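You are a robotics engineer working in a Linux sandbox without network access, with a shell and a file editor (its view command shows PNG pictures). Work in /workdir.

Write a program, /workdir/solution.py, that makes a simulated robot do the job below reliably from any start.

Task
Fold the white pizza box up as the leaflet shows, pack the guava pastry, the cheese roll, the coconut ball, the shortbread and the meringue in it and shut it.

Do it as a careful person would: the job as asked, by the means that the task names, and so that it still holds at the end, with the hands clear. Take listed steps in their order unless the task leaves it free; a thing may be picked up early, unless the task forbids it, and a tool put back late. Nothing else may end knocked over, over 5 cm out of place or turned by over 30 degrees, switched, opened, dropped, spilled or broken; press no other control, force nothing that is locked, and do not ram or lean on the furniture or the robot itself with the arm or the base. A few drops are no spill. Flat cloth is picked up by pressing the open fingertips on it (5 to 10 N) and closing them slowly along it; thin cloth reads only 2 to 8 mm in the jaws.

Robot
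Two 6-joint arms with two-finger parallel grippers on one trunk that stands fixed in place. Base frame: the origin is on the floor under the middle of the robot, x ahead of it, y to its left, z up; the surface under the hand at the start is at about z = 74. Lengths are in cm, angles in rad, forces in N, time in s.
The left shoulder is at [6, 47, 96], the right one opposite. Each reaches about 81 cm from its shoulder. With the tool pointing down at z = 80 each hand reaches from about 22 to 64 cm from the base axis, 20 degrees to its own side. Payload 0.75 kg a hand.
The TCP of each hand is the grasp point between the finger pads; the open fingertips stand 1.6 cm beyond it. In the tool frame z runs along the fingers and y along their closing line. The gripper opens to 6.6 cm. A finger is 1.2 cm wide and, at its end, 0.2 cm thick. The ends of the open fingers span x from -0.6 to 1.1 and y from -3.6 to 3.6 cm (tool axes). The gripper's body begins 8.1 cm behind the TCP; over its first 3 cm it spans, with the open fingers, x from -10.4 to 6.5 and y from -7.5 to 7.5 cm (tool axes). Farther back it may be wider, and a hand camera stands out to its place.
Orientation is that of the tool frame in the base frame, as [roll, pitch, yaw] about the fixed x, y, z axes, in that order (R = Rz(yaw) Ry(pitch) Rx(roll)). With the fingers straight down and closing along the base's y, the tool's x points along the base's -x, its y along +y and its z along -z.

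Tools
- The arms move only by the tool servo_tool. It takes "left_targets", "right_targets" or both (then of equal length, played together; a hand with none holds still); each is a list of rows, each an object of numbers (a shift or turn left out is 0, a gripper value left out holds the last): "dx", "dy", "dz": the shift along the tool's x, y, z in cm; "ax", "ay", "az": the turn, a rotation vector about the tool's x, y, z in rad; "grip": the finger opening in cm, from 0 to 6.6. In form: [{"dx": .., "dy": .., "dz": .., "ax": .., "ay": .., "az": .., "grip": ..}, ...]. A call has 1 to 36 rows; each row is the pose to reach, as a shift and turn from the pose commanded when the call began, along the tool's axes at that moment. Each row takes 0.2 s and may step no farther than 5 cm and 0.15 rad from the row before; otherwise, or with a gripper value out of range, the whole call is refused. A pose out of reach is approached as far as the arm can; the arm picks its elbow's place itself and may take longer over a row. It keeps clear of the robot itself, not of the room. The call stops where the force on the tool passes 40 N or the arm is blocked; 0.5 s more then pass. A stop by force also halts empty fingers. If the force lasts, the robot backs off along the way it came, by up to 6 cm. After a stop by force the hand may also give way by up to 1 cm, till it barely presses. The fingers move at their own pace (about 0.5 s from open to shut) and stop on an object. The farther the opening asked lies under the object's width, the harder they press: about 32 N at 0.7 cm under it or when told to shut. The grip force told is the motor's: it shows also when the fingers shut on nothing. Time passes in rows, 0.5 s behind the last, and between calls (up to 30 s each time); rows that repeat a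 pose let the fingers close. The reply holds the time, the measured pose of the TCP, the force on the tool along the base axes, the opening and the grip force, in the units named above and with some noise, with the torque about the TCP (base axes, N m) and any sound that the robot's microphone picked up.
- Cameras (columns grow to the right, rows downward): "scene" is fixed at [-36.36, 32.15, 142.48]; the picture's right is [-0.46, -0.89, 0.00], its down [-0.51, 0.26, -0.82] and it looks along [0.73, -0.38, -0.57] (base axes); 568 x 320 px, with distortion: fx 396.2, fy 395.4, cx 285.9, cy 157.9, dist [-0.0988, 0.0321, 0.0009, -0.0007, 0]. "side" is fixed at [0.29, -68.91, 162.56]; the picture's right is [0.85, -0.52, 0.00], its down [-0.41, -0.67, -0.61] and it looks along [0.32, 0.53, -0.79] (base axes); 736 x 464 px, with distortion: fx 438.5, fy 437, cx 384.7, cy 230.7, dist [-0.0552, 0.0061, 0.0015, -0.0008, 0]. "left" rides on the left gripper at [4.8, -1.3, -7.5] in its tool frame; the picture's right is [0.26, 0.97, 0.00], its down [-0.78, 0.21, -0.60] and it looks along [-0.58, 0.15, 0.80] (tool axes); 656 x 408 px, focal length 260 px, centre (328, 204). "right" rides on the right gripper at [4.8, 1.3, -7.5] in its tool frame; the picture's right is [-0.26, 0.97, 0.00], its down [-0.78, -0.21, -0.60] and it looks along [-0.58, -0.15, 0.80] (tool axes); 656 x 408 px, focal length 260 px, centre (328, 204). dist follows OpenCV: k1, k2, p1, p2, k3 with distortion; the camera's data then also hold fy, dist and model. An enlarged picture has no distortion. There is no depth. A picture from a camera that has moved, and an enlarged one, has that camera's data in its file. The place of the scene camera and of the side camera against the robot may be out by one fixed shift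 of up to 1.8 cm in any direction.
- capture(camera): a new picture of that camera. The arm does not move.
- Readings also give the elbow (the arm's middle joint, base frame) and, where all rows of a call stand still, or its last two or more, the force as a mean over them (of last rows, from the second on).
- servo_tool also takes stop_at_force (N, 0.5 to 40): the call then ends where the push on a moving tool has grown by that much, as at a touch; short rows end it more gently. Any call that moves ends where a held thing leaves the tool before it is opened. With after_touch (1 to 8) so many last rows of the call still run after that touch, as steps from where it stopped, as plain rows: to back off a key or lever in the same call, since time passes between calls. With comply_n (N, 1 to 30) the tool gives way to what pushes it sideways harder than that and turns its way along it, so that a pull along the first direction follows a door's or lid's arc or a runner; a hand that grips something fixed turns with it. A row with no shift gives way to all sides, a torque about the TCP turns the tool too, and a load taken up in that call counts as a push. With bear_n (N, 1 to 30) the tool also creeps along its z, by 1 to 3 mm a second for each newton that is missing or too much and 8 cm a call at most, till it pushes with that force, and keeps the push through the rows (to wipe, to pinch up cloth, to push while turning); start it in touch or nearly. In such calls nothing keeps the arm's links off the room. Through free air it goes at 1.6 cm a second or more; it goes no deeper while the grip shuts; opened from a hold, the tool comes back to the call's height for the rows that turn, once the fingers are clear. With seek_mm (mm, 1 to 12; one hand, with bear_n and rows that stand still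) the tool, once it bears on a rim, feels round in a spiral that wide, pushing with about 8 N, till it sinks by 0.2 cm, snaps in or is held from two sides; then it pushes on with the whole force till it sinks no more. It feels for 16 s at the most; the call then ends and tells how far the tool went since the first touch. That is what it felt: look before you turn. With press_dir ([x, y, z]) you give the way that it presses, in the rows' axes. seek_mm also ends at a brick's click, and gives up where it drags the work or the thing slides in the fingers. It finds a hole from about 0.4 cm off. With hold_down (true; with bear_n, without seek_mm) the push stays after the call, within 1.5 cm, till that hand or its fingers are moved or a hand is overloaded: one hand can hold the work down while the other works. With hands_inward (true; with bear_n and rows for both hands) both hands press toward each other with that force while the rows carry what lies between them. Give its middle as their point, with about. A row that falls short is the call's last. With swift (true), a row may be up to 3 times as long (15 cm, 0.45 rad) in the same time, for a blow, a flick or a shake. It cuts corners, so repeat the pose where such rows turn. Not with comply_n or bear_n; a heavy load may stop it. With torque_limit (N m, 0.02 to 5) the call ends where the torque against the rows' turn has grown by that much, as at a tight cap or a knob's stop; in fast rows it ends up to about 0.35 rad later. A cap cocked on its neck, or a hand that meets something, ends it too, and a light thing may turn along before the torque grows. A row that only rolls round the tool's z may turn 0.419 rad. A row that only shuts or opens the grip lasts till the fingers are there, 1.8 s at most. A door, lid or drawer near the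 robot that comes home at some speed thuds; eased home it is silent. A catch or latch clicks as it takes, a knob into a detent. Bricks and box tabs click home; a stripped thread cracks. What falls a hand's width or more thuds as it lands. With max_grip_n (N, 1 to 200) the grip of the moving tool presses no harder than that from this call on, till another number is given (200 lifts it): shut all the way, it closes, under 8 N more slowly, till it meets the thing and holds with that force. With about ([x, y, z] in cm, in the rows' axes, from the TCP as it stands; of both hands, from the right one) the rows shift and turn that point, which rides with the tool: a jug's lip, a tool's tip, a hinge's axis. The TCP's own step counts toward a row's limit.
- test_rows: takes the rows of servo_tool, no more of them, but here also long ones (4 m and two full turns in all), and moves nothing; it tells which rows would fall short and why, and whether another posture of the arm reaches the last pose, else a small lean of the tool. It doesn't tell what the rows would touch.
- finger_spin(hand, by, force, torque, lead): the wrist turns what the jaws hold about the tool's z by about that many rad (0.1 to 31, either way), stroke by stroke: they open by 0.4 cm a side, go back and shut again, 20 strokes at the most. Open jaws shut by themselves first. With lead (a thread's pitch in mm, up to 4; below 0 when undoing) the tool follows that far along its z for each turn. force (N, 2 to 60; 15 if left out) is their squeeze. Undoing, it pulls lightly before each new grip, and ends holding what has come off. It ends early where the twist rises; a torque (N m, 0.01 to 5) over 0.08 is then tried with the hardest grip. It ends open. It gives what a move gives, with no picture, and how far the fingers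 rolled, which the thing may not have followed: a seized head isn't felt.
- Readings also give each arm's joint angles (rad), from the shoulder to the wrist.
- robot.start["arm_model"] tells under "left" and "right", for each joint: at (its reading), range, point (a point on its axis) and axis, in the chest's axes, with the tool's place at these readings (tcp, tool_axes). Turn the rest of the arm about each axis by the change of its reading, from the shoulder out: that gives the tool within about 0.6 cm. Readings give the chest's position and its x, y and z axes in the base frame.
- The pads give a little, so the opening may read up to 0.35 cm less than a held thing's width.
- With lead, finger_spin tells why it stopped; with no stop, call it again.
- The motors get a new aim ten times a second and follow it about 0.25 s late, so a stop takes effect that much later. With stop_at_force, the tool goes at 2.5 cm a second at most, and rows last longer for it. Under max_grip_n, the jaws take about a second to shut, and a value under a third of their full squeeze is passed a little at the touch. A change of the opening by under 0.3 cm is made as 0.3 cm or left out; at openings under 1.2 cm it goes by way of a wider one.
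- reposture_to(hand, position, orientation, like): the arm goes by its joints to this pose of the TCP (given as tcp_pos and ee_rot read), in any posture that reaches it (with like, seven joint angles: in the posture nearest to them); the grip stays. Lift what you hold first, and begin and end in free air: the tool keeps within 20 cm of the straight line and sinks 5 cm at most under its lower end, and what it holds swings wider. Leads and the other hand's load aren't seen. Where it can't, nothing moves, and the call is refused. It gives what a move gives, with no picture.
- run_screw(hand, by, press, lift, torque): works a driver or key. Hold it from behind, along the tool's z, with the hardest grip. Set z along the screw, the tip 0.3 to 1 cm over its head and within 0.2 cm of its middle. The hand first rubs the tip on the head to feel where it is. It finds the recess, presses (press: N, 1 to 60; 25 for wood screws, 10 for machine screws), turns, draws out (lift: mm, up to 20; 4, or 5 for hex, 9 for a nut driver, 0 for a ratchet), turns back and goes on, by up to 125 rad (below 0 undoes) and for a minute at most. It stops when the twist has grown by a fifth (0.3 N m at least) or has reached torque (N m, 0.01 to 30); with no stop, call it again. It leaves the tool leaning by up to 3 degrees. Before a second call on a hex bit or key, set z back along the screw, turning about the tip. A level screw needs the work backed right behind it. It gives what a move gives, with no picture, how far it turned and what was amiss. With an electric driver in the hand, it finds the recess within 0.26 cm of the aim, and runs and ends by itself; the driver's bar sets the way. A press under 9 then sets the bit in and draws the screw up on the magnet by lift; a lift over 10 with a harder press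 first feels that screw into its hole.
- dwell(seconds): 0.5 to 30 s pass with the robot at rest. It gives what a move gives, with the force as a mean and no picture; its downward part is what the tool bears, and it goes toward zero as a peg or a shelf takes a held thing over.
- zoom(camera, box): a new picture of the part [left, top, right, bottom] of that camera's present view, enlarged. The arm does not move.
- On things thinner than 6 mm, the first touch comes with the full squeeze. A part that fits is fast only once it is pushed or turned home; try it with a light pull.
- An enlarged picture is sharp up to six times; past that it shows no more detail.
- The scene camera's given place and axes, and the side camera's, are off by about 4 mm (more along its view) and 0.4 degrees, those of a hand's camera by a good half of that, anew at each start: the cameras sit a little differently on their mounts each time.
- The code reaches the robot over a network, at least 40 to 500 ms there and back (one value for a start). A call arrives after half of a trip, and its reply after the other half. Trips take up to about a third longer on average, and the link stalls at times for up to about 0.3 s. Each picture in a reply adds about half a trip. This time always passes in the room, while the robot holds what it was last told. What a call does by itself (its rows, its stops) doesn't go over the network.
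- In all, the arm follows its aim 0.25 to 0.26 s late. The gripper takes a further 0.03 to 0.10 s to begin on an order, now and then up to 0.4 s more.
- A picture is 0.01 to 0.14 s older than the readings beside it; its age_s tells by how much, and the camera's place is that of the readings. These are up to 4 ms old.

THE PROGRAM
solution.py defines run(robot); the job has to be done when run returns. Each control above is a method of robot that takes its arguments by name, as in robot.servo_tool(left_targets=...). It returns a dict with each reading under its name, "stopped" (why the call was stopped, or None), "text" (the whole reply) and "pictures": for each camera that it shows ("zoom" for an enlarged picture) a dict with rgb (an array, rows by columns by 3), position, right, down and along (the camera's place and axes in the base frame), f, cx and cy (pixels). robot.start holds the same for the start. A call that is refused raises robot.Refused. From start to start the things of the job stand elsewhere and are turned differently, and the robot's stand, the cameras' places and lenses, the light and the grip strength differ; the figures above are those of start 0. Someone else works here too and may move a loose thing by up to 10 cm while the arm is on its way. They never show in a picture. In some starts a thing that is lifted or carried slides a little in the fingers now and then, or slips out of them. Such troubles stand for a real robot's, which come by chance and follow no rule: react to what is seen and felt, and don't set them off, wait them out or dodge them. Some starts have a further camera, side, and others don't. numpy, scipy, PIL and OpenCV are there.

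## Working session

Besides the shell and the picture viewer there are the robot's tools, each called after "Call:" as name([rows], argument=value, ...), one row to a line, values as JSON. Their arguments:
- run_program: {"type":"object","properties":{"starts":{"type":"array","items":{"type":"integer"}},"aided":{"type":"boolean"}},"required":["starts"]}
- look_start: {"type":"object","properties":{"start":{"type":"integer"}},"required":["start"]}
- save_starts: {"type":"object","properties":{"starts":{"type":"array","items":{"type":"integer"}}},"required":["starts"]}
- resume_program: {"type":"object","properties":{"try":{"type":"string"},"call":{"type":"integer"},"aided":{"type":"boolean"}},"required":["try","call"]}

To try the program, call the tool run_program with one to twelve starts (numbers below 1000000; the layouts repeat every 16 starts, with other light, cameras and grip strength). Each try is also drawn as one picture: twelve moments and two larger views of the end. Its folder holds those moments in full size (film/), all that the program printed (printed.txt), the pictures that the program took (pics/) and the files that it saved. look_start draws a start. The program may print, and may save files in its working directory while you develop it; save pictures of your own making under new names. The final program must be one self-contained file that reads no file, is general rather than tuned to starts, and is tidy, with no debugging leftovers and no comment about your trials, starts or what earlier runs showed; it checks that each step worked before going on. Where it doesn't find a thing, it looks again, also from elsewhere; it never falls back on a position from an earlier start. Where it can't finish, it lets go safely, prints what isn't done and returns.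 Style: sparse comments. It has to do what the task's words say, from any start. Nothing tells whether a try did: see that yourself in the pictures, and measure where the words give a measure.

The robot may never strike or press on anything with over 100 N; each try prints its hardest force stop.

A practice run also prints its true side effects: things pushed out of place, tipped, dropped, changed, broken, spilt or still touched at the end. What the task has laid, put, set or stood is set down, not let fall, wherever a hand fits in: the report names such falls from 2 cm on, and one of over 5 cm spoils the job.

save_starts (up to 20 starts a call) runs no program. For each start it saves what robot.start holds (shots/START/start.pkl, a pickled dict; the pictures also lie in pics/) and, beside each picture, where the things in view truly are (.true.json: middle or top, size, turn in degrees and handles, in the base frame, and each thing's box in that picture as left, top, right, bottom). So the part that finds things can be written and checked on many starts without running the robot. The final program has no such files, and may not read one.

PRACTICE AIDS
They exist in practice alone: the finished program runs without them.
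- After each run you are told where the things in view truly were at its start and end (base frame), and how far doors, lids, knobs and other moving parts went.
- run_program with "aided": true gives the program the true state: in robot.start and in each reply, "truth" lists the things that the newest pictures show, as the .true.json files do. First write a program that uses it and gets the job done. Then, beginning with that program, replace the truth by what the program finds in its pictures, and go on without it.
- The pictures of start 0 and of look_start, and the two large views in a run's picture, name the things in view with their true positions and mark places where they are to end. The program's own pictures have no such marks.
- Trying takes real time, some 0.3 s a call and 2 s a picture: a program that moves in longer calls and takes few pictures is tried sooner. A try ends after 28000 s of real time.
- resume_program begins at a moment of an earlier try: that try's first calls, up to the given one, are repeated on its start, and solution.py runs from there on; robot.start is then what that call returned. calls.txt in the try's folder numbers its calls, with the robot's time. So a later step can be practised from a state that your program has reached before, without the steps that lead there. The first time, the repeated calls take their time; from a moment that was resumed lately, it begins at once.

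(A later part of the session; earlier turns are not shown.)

```bash
cd /workdir; wc -l dev/*.py; cat solution.py
```

```text
    20 dev/an1.py
    38 dev/an2.py
    19 dev/an3.py
     9 dev/an4.py
   124 dev/arm.py
    29 dev/base0.py
   130 dev/dbg.py
    42 dev/fingerfit.py
    37 dev/fit0.py
   241 dev/fold.py
   351 dev/hands.py
    64 dev/job.py
    20 dev/lay.py
   173 dev/lid.py
   195 dev/model.py
   281 dev/pack.py
   136 dev/paint.py
    69 dev/pastry.py
   322 dev/rig.py
   206 dev/roll.py
    46 dev/scene.py
    16 dev/sheet.py
   145 dev/sim.py
    26 dev/tracing.py
    29 dev/util.py
  2768 total
import sys; sys.path[:0]=['/workdir/dev','/workdir/exp']
from tracing import *
from job import *
def run(robot):
    g=traced(Job)(Counted(robot))
    guard(lambda: log('LEFT',g.work()))
```

```bash
cd /workdir; cat dev/job.py; cat dev/lid.py
```

```text
from pack import *


class Job(Packer):
    def fold_sides(self):
        for name in SIDES:
            self.crease(name, 78)

    def fold_ears(self):
        for name in ('fear+', 'bear+', 'bear-', 'fear-'):
            self.tuck_ear(name)

    def fold_front(self):
        self.crease('top', 73)
        if self.folds['inner'] > self.folds['top']:
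            self.crease('top', 80)
        self.crease('front', 33)

    def fold_lid(self):
        for name in ('wing-', 'wing+'):
            self.crease(name, 86, 2)
        self.crease('flap', 75)
        for name in ('bear+', 'bear-'):
            self.press_ear(name)

    def retreat(self):
        """Put down what is held, and bring both hands up and away from the box."""
        if self.load:
            self.put_back()
        for side in ('left', 'right'):
            if self.arms[side].pose()[2, 3] < TABLE + 9:
                self.back_off(side, 7, WIDE if side == 'right' else None)
            self.park(side)

    def work(self):
        """Do the steps in turn, each again after a fresh look if it fails. Gives what is not done."""
        steps = [('finding the box', self.survey), ('folding the sides up', self.fold_sides),
                 ('folding the ears in', self.fold_ears), ('raising the front wall', self.fold_front),
                 ('rolling the front wall in', self.roll_in), ('creasing the wings and the flap', self.fold_lid),
                 ('raising the lid', self.raise_lid), ('packing the pastries', self.pack), ('shutting the lid', self.shut_lid)]
        troubles = (Unfinished, OutOfReach, self.robot.Refused)
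        failures = 0
        while steps and failures < 3:
            try:
                if failures:
                    self.retreat()
                    self.overview()
                steps[0][1]()
                self.note('DONE ' + steps[0][0])
                steps, failures = steps[1:], 0
            except troubles as trouble:
                print(f'{steps[0][0]}: {trouble}')
                self.note(f'TROUBLE {steps[0][0]}: {trouble!r}')
                failures += 1
        try:
            self.retreat()
        except troubles as trouble:
            print(f'clearing the hands: {trouble}')
        return [name for name, _ in steps]


def run(robot):
    left = Job(robot).work()
    print('Not done: ' + ', '.join(left) if left else 'The box is folded, packed and shut.')
from roll import *

PINCH = np.array([[-1.0, 0, 0], [0, 0, 1], [0, 1, 0]])
PACKING = (32.0, -8.0)
RIM = (-0.5, 9.1, 5.15)
THUMB = (0.0, -28.4, -0.3)


class Shutter(Roller):
    def press_ear(self, name):
        """Bend a back ear as far as it goes, or the back wall would jam under it."""
        arc = ((35, 6.4), (35, 5.0), (41, 3.7), (55, 3.0), (68, 2.8), (85, 2.9), (104, 3.3), (115, 4.0), (119, 4.55))
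        for _ in range(2):
            if self.folds[name] < 82:
                self.swing_ear(name, (4.6, 7.0), arc, arc[-2:1:-1] + tuple((35, w) for w in np.arange(3.9, 5.8, 0.25)))

    def roomy(self, stops, leans, towards, yaws=range(-135, 181, 45)):
        """Turns of a shut hand that clear the box at all these stops, each a point and the folds then; best first."""
        found = []
        for turn in ((y, k, t) for k in leans for t in towards for y in yaws):
            room = 1.5
            for p, folds in stops:
                room = min(room, leeway({**self.folds, **folds}, frame(upright(*turn), p), 0)) if room > 0.1 else 0
            if room > 0.1:
                found.append((0.01 * turn[1] - room, turn))
        return [turn for _, turn in sorted(found)]

    def aim_left(self, box, stops, turns):
        """The first of these turns in which the left hand reaches all the stops."""
        arm = self.arms['left']
        for turn in turns:
            poses = [box @ frame(upright(*turn), p) for p, _ in stops]
            if all(off_platform(T) and arm.spans(T) for T in poses) and all(arm.posture(T) is not None for T in poses):
                self.choice = turn
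                return upright(*turn)
        return None

    def anchorage(self, point, folds, leans=(12, 20, 26, 31, 36, 42, 48)):
        stops = [(np.array(point) + step, folds) for step in ((0, 0, 0.2), (0, 0.5, 6.5 - 0.7 * point[2]), (0, 7, 8 - 0.7 * point[2]))]
        return stops, self.roomy(stops, leans, (90, 105, 120), (-90, 90, 0))

    def anchor(self, stops, turns, force=15.0):
        """Hold the tray down with the left hand's shut fingertips; gives the way out again."""
        B = self.box()
        R = self.aim_left(B, stops, turns)
        if R is None:
            raise Unfinished('the left hand cannot hold the box')
        way = [B @ frame(R, p) for p, _ in stops]
        self.hop('left', way[2], 0, 11)
        self.move('left', [(way[1], 0), (raised(way[0], 1), 0), (way[0], 0), (way[0], 0, np.r_[-force * UP, 0, 0, 0])], 2)
        self.note(f'anchor {self.choice}', 'left')
        return [(T, 0) for T in way]

    def flap_hold(self, box, back, lid, lean, grip=0.0, out=0.0, pull=0.0):
        F = panel_frames({'back': back, 'lid': lid, 'flap': 90 + lean - back - lid})
        return box @ F['flap'] @ frame(PINCH, (5, -34.3 - out, 0)), grip, np.r_[-pull * (box @ F['lid'])[:3, 1], 0, 0, 0]

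    def lift_path(self, box):
        """(back, lid, lean) up and down again, with as much lean as the wrist allows."""
        for lean in (54, 49, 44):
            up = [(3, 8, 5), (8, 14, 10), (20, 18, 16), (35, 18, 26), (50, 17, 35), (79, 15, lean)]
            down = [(50, 10, lean), (36, 6, lean), (25, 4, lean)]
            if all(self.reaches('right', self.flap_hold(box, *p)[0]) for p in (up[-1], up[0], down[0], down[-1])):
                return up, down
        return None

    def see_lid(self, guesses):
        self.use('right')
        for _ in range(2):
            self.hop('right', self.box() @ frame(upright(0), (-2, -6, 27) if guesses[0]['back'] < 60 else (-6, 0, 27)), WIDE, 27)
            if self.see(guesses):
                return

    def raise_lid(self):
        """Hold the tray down and lift the lid by its flap until the back wall stands."""
        hold = self.anchorage((-5, -1, THICK), {})
        self.fixed -= {'back', 'lid'}
        for _ in range(4):
            if not self.make_room(PACKING, lambda box: self.lift_path(box) and self.aim_left(box, *hold) is not None, 2.0):
                raise Unfinished('there is no room to raise the lid')
            rest = self.folds['back'], self.folds['lid'], max(0, self.folds['back'] + self.folds['lid'] - 5)
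            self.stand_over(lambda: self.flap_hold(self.box(), *rest, out=7)[0])
            B, path = self.box(), self.lift_path(self.box())
            if path is None:
                continue
            up, down = path
            way_out = self.anchor(*hold, 20)
            self.move('right', [self.flap_hold(B, *rest, w, out) for w, out in ((WIDE, 0), (4, 0), (2, 0), (1, 0), (0, 0), (0, 0))], 2, max_grip_n=200)
            self.note('pinched')
            if self.move('right', [self.flap_hold(B, *p, pull=4) for p in up if sum(p[:2]) > sum(rest[:2])], 1.4, 0.08):
                self.note('lifted')
                self.move('right', [self.flap_hold(B, *p) for p in down], 1.8)
            T = self.arms['right'].pose(self.arms['right'].aim)
            self.move('right', [(T, 2), (T, 4), (T, WIDE), (T @ frame(p=[0, 0, -7]), WIDE)])
            self.move('left', way_out)
            self.note('raised')
            self.see_lid([{'back': a, 'lid': 4, 'flap': 80} for a in (25, 12, 38, 0)])
            if self.folds['back'] + self.folds['lid'] > 13:
                return
        raise Unfinished('the lid does not stay up')

    def behind_lid(self, box, back, lid, force=0.0):
        """The shut fingertips on the lid's outer face."""
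        pitch = np.interp(back + lid, [35, 70, 120, 150], [68, 62, 50, 30])
        F = panel_frames({'back': back, 'lid': lid})['lid']
        return box @ frame(upright(0, pitch, -90), apply(F, THUMB)), 0.0, np.r_[-force * UP, 0, 0, 0]

    def before_flap(self, box, R, lid, flap):
        """The shut fingertips on the flap's outer face near its edge, but above the rim."""
        F = panel_frames({'back': 90, 'lid': lid - 2, 'flap': flap})['flap']
        p = apply(F, [RIM[0], -35.8, -THICK / 2]) + [0, 0.43, -0.25]
        return frame(R, apply(box, [*p[:2], max(p[2], 5.9)])), 0.0

    def tip_lid_over(self, B):
        """Push the lid over from behind until its wings are between the sides; if they catch, let it back."""
        rest, over = np.array([-15.0, 42.0]), np.array([88.0, 33.0])
        arc = [self.behind_lid(B, *p) for p in np.linspace(rest, over, 16)]
        self.hop('right', frame(p=-8 * B[:3, 1]) @ arc[0][0], 0, 23)
        self.note('behind')
        self.move('right', arc, 1.5)
        self.note('over')
        for lid in (47, 67):
            entered = self.move('right', [self.behind_lid(B, 88, a) for a in np.linspace(lid - 13, lid, 3)], 0.7)
            self.note('wings')
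            if not entered or self.error('right')[2] > 1.2:
                self.move('right', arc[:4:-1], 2)
                self.back_off('right', 4)
                return False
        return True

    def tuck_flap(self, B, tip):
        """The left hand steers the flap in as the lid sinks, and pushes it off the rim if it lands there."""
        R, out = tip[:3, :3], B[:3, 1]

        def lower(lids, flaps, most=79):
            self.send({'right': self.plan(self.arms['right'], [self.behind_lid(B, 88, a) for a in lids]),
                       'left': self.plan(self.arms['left'], [self.before_flap(B, R, min(a, most), f) for a, f in zip(lids, flaps)])})
            self.note('lowered')

        tuck = [self.before_flap(B, R, 65, a) for a in (60, 75, 88, 100)]
        self.move('left', [(tip, 0), (frame(p=3 * out + UP) @ tip, 0), (frame(p=2 * out + 0.5 * UP) @ tuck[0][0], 0)] + tuck, 0.8)
        self.note('tucked', 'left')
        lower(np.linspace(67, 80, 12), np.linspace(100, 106, 12))
        for push in (112, 122, 132):
            lower([82, 83, 83, 83, 83, 83, 84, 85, 86, 86], [106, 106, (106 + push) / 2, push, push, push, 100, 88, 82, 82])
            if self.error('right')[2] < 0.75:
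                break
        self.move('left', [(frame(p=2 * out + UP) @ tip, 0)])

    def bring_lid_down(self):
        B = self.box()
        way_out = self.anchor(*self.anchorage(RIM, {'back': 88, 'lid': 50}, (43, 48)), 14)
        if not self.tip_lid_over(B):
            return self.move('left', way_out)
        self.tuck_flap(B, way_out[0][0])
        self.move('left', way_out[-1:])
        self.move('right', [self.behind_lid(B, 88, 90)] + [self.behind_lid(B, 88, 90, 8)] * 3, 0.5)
        self.note('pressed')
        T = self.behind_lid(B, 88, 90)[0]
        self.move('right', [(raised(T, by), 0) for by in (0, 1, 2, 3, 5, 7)], 1.0)
        self.move('right', [(frame(p=-8 * B[:3, 1] + 18 * UP) @ T, WIDE)])
        self.note('shut')

    def shut_lid(self):
        self.see_lid([{'back': self.folds['back']}])
        for _ in range(4):
            self.bring_lid_down()
            self.see_lid([dict(zip(('back', 'lid', 'flap', 'wing+', 'wing-'), (*a, 87, 87)))
                          for a in ((89, 90, 90), (87, 80, 80), (87, 82, 45), (80, 60, 70), (65, 40, 70), (52, 50, 65), (45, 32, 70), (42, 18, 70))])
            self.note('seen')
            if self.folds['back'] + self.folds['lid'] > 174:
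                return
        raise Unfinished('the lid does not stay shut')
```

```bash
cd /workdir; cat dev/fold.py
```

```text
from hands import *

# name: (middle of the stroke on the crease, way out, panels that rise together)
FLAPS = {'side+': ((11.15, 0), (1, 0), ['side+']), 'side-': ((-11.15, 0), (-1, 0), ['side-']),
         'wing+': ((10.65, -25), (1, 0), ['wing+']), 'wing-': ((-10.65, -25), (-1, 0), ['wing-']),
         'flap': ((0, -32.78), (0, -1), ['flap']), 'top': ((0, 14.45), (0, 1), ['top', 'inner']),
         'front': ((0, 9.65), (0, 1), ['front', 'top', 'inner'])}
LENGTH = {'side': 4.8, 'wing': 4.05, 'flap': 4.12, 'front': 4.8, 'top': 0.69, 'inner': 4.58}
CURL = ('top', 'inner')
BENCH = (41.0, -29.0)
FLARE = 0.094


def turn2(degrees):
    c, s = np.cos(np.radians(degrees)), np.sin(np.radians(degrees))
    return np.array([[c, -s], [s, c]])


def outer_face(chain):
    """Points along the lower face of hinged panels, given as (name, fold) from the first crease on."""
    root, angle, out = np.zeros(2), 0.0, []
    for name, fold in chain:
        angle, length = angle + max(fold, 0), LENGTH[name.strip('+-')]
        out.append(root + np.c_[np.linspace(0, length, 50), np.full(50, -THICK / 2)] @ turn2(angle).T)
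        root = root + turn2(angle)[:, 0] * length
    return np.vstack(out)


def span(chain, depth=0.0, tilt=0.0):
    """Opening at which the outer finger meets a flap while the inner tip stands behind its crease."""
    a, b = ((outer_face(chain) + [depth + 0.2, -THICK / 2]) @ turn2(tilt)).T
    return (a - FLARE * b)[b >= min(-0.3, b.max() - 0.01)].max() - 0.2


class Stance:
    """Hand poses astride a crease, with the inner fingertip on the panel behind it."""

    def __init__(self, box, point, way, yaw=None, lean=0.0):
        self.box, self.point, self.way = box, np.array([*point, THICK]), np.array([*way, 0.0])
        self.yaw = (0 if way[1] else np.pi / 2) if yaw is None else yaw
        self.lean = lean

    def __call__(self, depth, tilt, opening, lift=0.0, down=0.0, inward=0.0, share=0.0, grip=None):
        lean = np.radians(self.lean)
        R = rv(np.cross(self.way, UP) * np.radians(tilt))
        half = R @ self.way * (opening / 2 + 0.2)
        foot = self.point - (depth + 0.2) * self.way + (lift + 0.5 * abs(lean)) * UP
        T = frame(R @ rv(self.way * lean) @ rv(UP * self.yaw) @ DOWN, foot + half)
        force = self.box[:3, :3] @ (-down * UP - inward * self.way)
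        return (self.box @ T, opening if grip is None else grip,
                np.r_[force, np.cross(self.box[:3, :3] @ half * (share - 1), force)])

    def step_on(self, depth):
        """Down past the flap's edge with room to spare, then in to the depth and onto the card."""
        return [self(depth - 1, 0, WIDE, lift=7), self(depth - 1, 0, WIDE, lift=1.2), self(depth, 0, WIDE, lift=0.7),
                self(depth, 0, WIDE, lift=0.1), self(depth, 0, WIDE, down=19, inward=3)]

    def depth(self, arm):
        """How far behind the crease the inner fingertip stands."""
        tips = apply(inv(self.box) @ arm.pose(), [[0, s * (arm.opening / 2 + 0.2), 0] for s in (1, -1)])
        return ((self.point - tips) @ self.way).max() - 0.2


class Folder(Hands):
    def chain(self, name, more=0.0):
        return [(n, self.folds[n] + more * (n == name)) for n in FLAPS[name][2]]

    def angle(self, name):
        return max(0.0, self.folds[name] + self.folds['inner'] * (name == 'top'))

    def stance(self, name, box=None):
        """A stance that the wrist can tilt in; it leans sideways if it must and the flap is already off the table."""
        arm, flat, best = self.arms['right'], self.angle(name) < 9 and name != 'front', None
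        for lean, half_turns in [(k, n) for k in ((0,) if flat else (0, -12, 12, -20, 20)) for n in (0, 1)]:
            S = Stance(self.box() if box is None else box, *FLAPS[name][:2], lean=lean)
            S.yaw -= np.pi * half_turns
            q, S.most = arm.posture(S(2, 0, 4.5)[0]), 0
            for tilt in range(12, 52, 3) if q is not None else ():
                q, miss = arm.solve(S(2, tilt, 4.5)[0], q)
                if miss > 0.1 or not arm.allows(q) or q[4] < 0.22:
                    break
                S.most = tilt
            if S.most >= (15 if flat else 51) and (best is None or S.most > best.most + 3):
                best = S
            if S.most == 51:
                break
        return best

    def step_off(self, S, path, depth):
        """Open and straighten the hand while it still holds the card down, then lift it."""
        arm = self.arms['right']
        for _ in range(2):
            if self.move('right', path + [S(depth, 0, WIDE, lift=0.5), S(min(depth, 3.5), 0, WIDE, lift=7 + 3 * (self.folds['top'] > 70))]):
                return self.learn('right')
            path = [(raised(arm.pose(arm.aim), 0.3), WIDE)]
        self.let_go()

    def pry(self, name, attempt=0, most=44):
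        """Pinch a low flap's edge against the card behind its crease, and tilt the hand to raise it."""
        S, arm, rest = self.stance(name), self.arms['right'], self.angle(name)
        S.point += np.cross(S.way, UP) * (0, 1.5, -1.5)[attempt % 3]
        reach = 5.65 if name == 'front' else span(self.chain(name))
        flat = rest < 4 and name != 'front'
        tilt = -(2.3, 2.8, 2.0, 3.2)[attempt % 4] if flat else -1.2
        squeeze = ((11.5, 10, 12.5)[attempt % 3] if flat else 10 if rest < 9 else 7.5) - 2.5 * (name == 'top' and attempt < 2)
        d = WIDE - 0.45 - reach
        way_in = [S(d - 1.5, tilt, WIDE, lift=k) for k in (9, 1.2)] if name == 'front' else [S(d, tilt, WIDE, lift=6)]
        ok = self.move('right', way_in + [S(d, tilt, WIDE, lift=k) for k in (1.1, 0.15)] + [S(d, tilt, WIDE, down=17, share=0.5)]
                       + [S(d, tilt, reach + d - 0.6, down=17, inward=2, share=0.5)] * 3, 1.5, max_grip_n=squeeze)
        if name == 'front':
            ok = ok and self.move('right', [S(d, tilt, reach + d - 0.6, down=17, inward=2, grip=reach + d - 1.6)] * 3)
        self.note('close')
        w, d = arm.opening, S.depth(arm)
        tilts = [t for t in (-0.5, 1, 2.5, 4, 6, 8, 10, 12, 14, 16, 18, 21, 24, 27, 30, 33, 36, 39, 42, 44, 48) if t <= min(most, S.most)]
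        if ok:
            self.move('right', [S(d, t, w - t * (t + 2 * rest) / 2400, down=23 if flat else 21, inward=8 if flat else 6,
                                  grip=max(0, w - 1 - t / 25)) for t in tilts], 1.0, 0.09, onward=False)
            self.note('tilt')
        d = S.depth(arm)
        self.step_off(S, [S(d, tilts[-1] * 0.6, min(WIDE, arm.opening + 1), down=12), S(d, 0, WIDE, down=12)] * ok, d)

    def sweep(self, name, top):
        """Close the outer finger on a raised flap, whose edge slides up it as the flap bends over."""
        S, rest = self.stance(name), self.angle(name)
        d = min(4.2 if top > 140 else 3.6, WIDE - 0.5 - span(self.chain(name)))

        def at(angle, slack=0.0, **push):
            tilt = np.clip(angle - (68 if name == 'top' else 80), 0, 48)
            return S(d, tilt, np.clip(span(self.chain(name, angle - rest), d, tilt) + slack, 0, WIDE), **push)

        angles = np.linspace(rest, top, int((top - rest) / 7) + 2)
        self.move('right', S.step_on(d) + [at(a, down=21, inward=4) for a in angles] + [at(top, down=23, inward=4)] * 8 * (top > 140),
                  2, 0.11, max_grip_n=13)
        self.note(f'sweep {d:.1f} {top:.0f}')
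        self.step_off(S, [at(a, 0.2, down=15) for a in np.linspace(min(top, 145), 85, 5)[1:]] + [S(d, 0, WIDE, down=12)], d)

    def flatten(self, name):
        """Lay a raised flap right over onto the card behind its crease."""
        S = self.stance(name)
        d = min(4.7 if name == 'top' else 5.3, WIDE - 0.2 - span(self.chain(name)))
        arc = [(20, 6.3), (35, 5.5), (45, 4.0), (45, 3.0), (45, 1.9)]
        if name != 'top':
            tips = [turn2(a)[:, 0] * 2.7 + [d + 0.2, 0] for a in (75, 90, 112, 135, 155, 170, 179, 179)]
            arc = [(np.degrees(np.arctan2(z, x)), min(WIDE, np.hypot(x, z) - 0.3)) for x, z in tips]
        self.move('right', S.step_on(d) + [S(d, *p, down=20, inward=3) for p in arc], 2, 0.11, max_grip_n=15)
        self.note(f'flatten {d:.1f}')
        self.step_off(S, [S(d, *p, down=15) for p in arc[-2::-1]] + [S(d, 0, WIDE, down=12)], d)

    def lookout(self, name):
        """Where the hand stands to look at a flap."""
        depth, lift = (6.5, 10) if name == 'front' else (4.5, 8) if name == 'top' else (2.5, 8)
        return (self.stance(name) or Stance(self.box(), *FLAPS[name][:2]))(depth, 0, WIDE, lift=lift)[0]

    def curls(self, *eased):
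        """The top and inner folds as they are, the more bent of the two eased by these amounts."""
        curl = max(CURL, key=self.folds.get)
        return [{**{n: self.folds[n] for n in CURL}, curl: self.folds[curl] - k} for k in eased]

    def judge(self, name):
        """See where a flap has come to rest."""
        point, way, _ = FLAPS[name]
        yaw = 0 if way[0] else 90
        stands, angles = [self.lookout(name), self.facing(point, yaw), self.facing(point, yaw + 45)], range(0, 95, 13)
        if name == 'front':
            guesses = [{'front': a, **curl, **{e: max(self.folds[e], 44 + a / 1.6) for e in ('fear+', 'fear-')}}
                       for a in (5, 22, 38, 54) for curl in self.curls(0, 12)]
            return self.inspect([stands[1], stands[0], stands[2]], guesses, ['front'], 2, 11)
        if name.startswith('side') and self.folds[name] > 45:
            for ear in ('fear', 'bear'):
                self.expect(ear + name[-1], -5, 4)
        guesses = [dict(zip(CURL, pair)) for a in angles for pair in ((a, 0), (0, a))] if name == 'top' else [{name: a} for a in angles]
        self.inspect(stands, guesses, [name], 1, 7)

    def can_crease(self, name, box):
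        S = Stance(box, *FLAPS[name][:2])
        first = S(min(2.6, WIDE - 0.5 - span(self.chain(name)) - (self.angle(name) >= 30)), -2, WIDE)[0]
        if not all(self.reaches('right', T) for T in (first, raised(first, 7))):
            return False
        S = self.stance(name, box)
        return S is not None and off_platform(S(4.2, S.most, 2.4)[0])

    def crease(self, name, enough, leniency=5):
        """Bend a flap again and again until it stays up at the angle wanted."""
        deep = pries = 0
        self.fixed -= set(FLAPS[name][2])
        for _ in range(24):
            if self.angle(name) >= enough - leniency * deep:
                return
            if not self.make_room(BENCH, lambda box: self.can_crease(name, box)):
                raise Unfinished(f'there is no room to fold the {name}')
            if np.linalg.norm(gap(self.lookout(name), self.arms['right'].pose()) * [1, 1, 0.5, 9, 9, 9]) > 3.5:
                self.stand_over(lambda: self.lookout(name), height=10 if self.folds['top'] > 30 else 8)
                continue
            before = self.angle(name)
            if name == 'front':
                self.pry(name, 0, 48 if before < 15 else 42 if before < 24 else 27)
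            elif before < 30:
                self.pry(name, pries)
                pries += 1
            elif before < (64 if name.startswith('wing') else 58):
                self.sweep(name, 133)
            else:
                self.sweep(name, 147) if name in ('flap', *SIDES) else self.flatten(name)
                deep += 1
            self.note('up')
            self.judge(name)
        raise Unfinished(f'the {name} does not stay up')

    def swing_ear(self, name, pivot, arc, back):
        """With one fingertip planted inside the corner, swing the other round it, taking the ear along."""
        sx, sy = (1 if name[-1] == '+' else -1), (1 if name[0] == 'f' else -1)

        def at(box, swing, opening, **more):
            way = (sx * np.sin(np.radians(swing)), sy * np.cos(np.radians(swing)))
            return Stance(box, (sx * pivot[0], sy * pivot[1]), way, -np.radians(swing) * sx * sy)(0, 5, opening, **more)

        if not self.make_room(BENCH, lambda box: all(self.reaches('right', at(box, *p)[0]) for p in arc)):
            raise Unfinished(f'there is no room to fold the {name}')
        self.stand_over(lambda: at(self.box(), *arc[0], lift=7)[0])
        B = self.box()
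        ok = self.move('right', [at(B, *arc[0], lift=1), at(B, *arc[0], lift=0.1)] + [at(B, *p, down=18) for p in arc[:1] + arc],
                       2, 0.11, max_grip_n=200)
        self.note('ear')
        if ok and self.move('right', [at(B, *p, down=15) for p in back] + [at(B, *back[-1], lift=0.7), at(B, back[-1][0], WIDE, lift=7)], 2.5, 0.125):
            self.learn('right')
        else:
            self.let_go()
        side = 'side' + name[-1]
        if side not in self.fixed:
            self.expect(side, min(self.folds[side], 69), 5)
        corner = (9.5 * sx, 9.5 * sy)
        self.inspect([self.arms['right'].pose(self.arms['right'].aim), self.facing(corner, 90 * sy), self.facing(corner, 45 * sy)],
                     [{name: a} for a in range(0, 95, 18)], [name])

    def tuck_ear(self, name):
        arc = ((40, 6.6), (20, 6.0), (0, 5.2), (-20, 4.2), (-32, 3.2), (-38, 2.3))
        for _ in range(5):
            if self.folds[name] > 55:
                return
            self.swing_ear(name, (9.8, 5.7), arc, (arc[-2], (-10, 5.5)))
        raise Unfinished(f'the {name} does not stay in')
```

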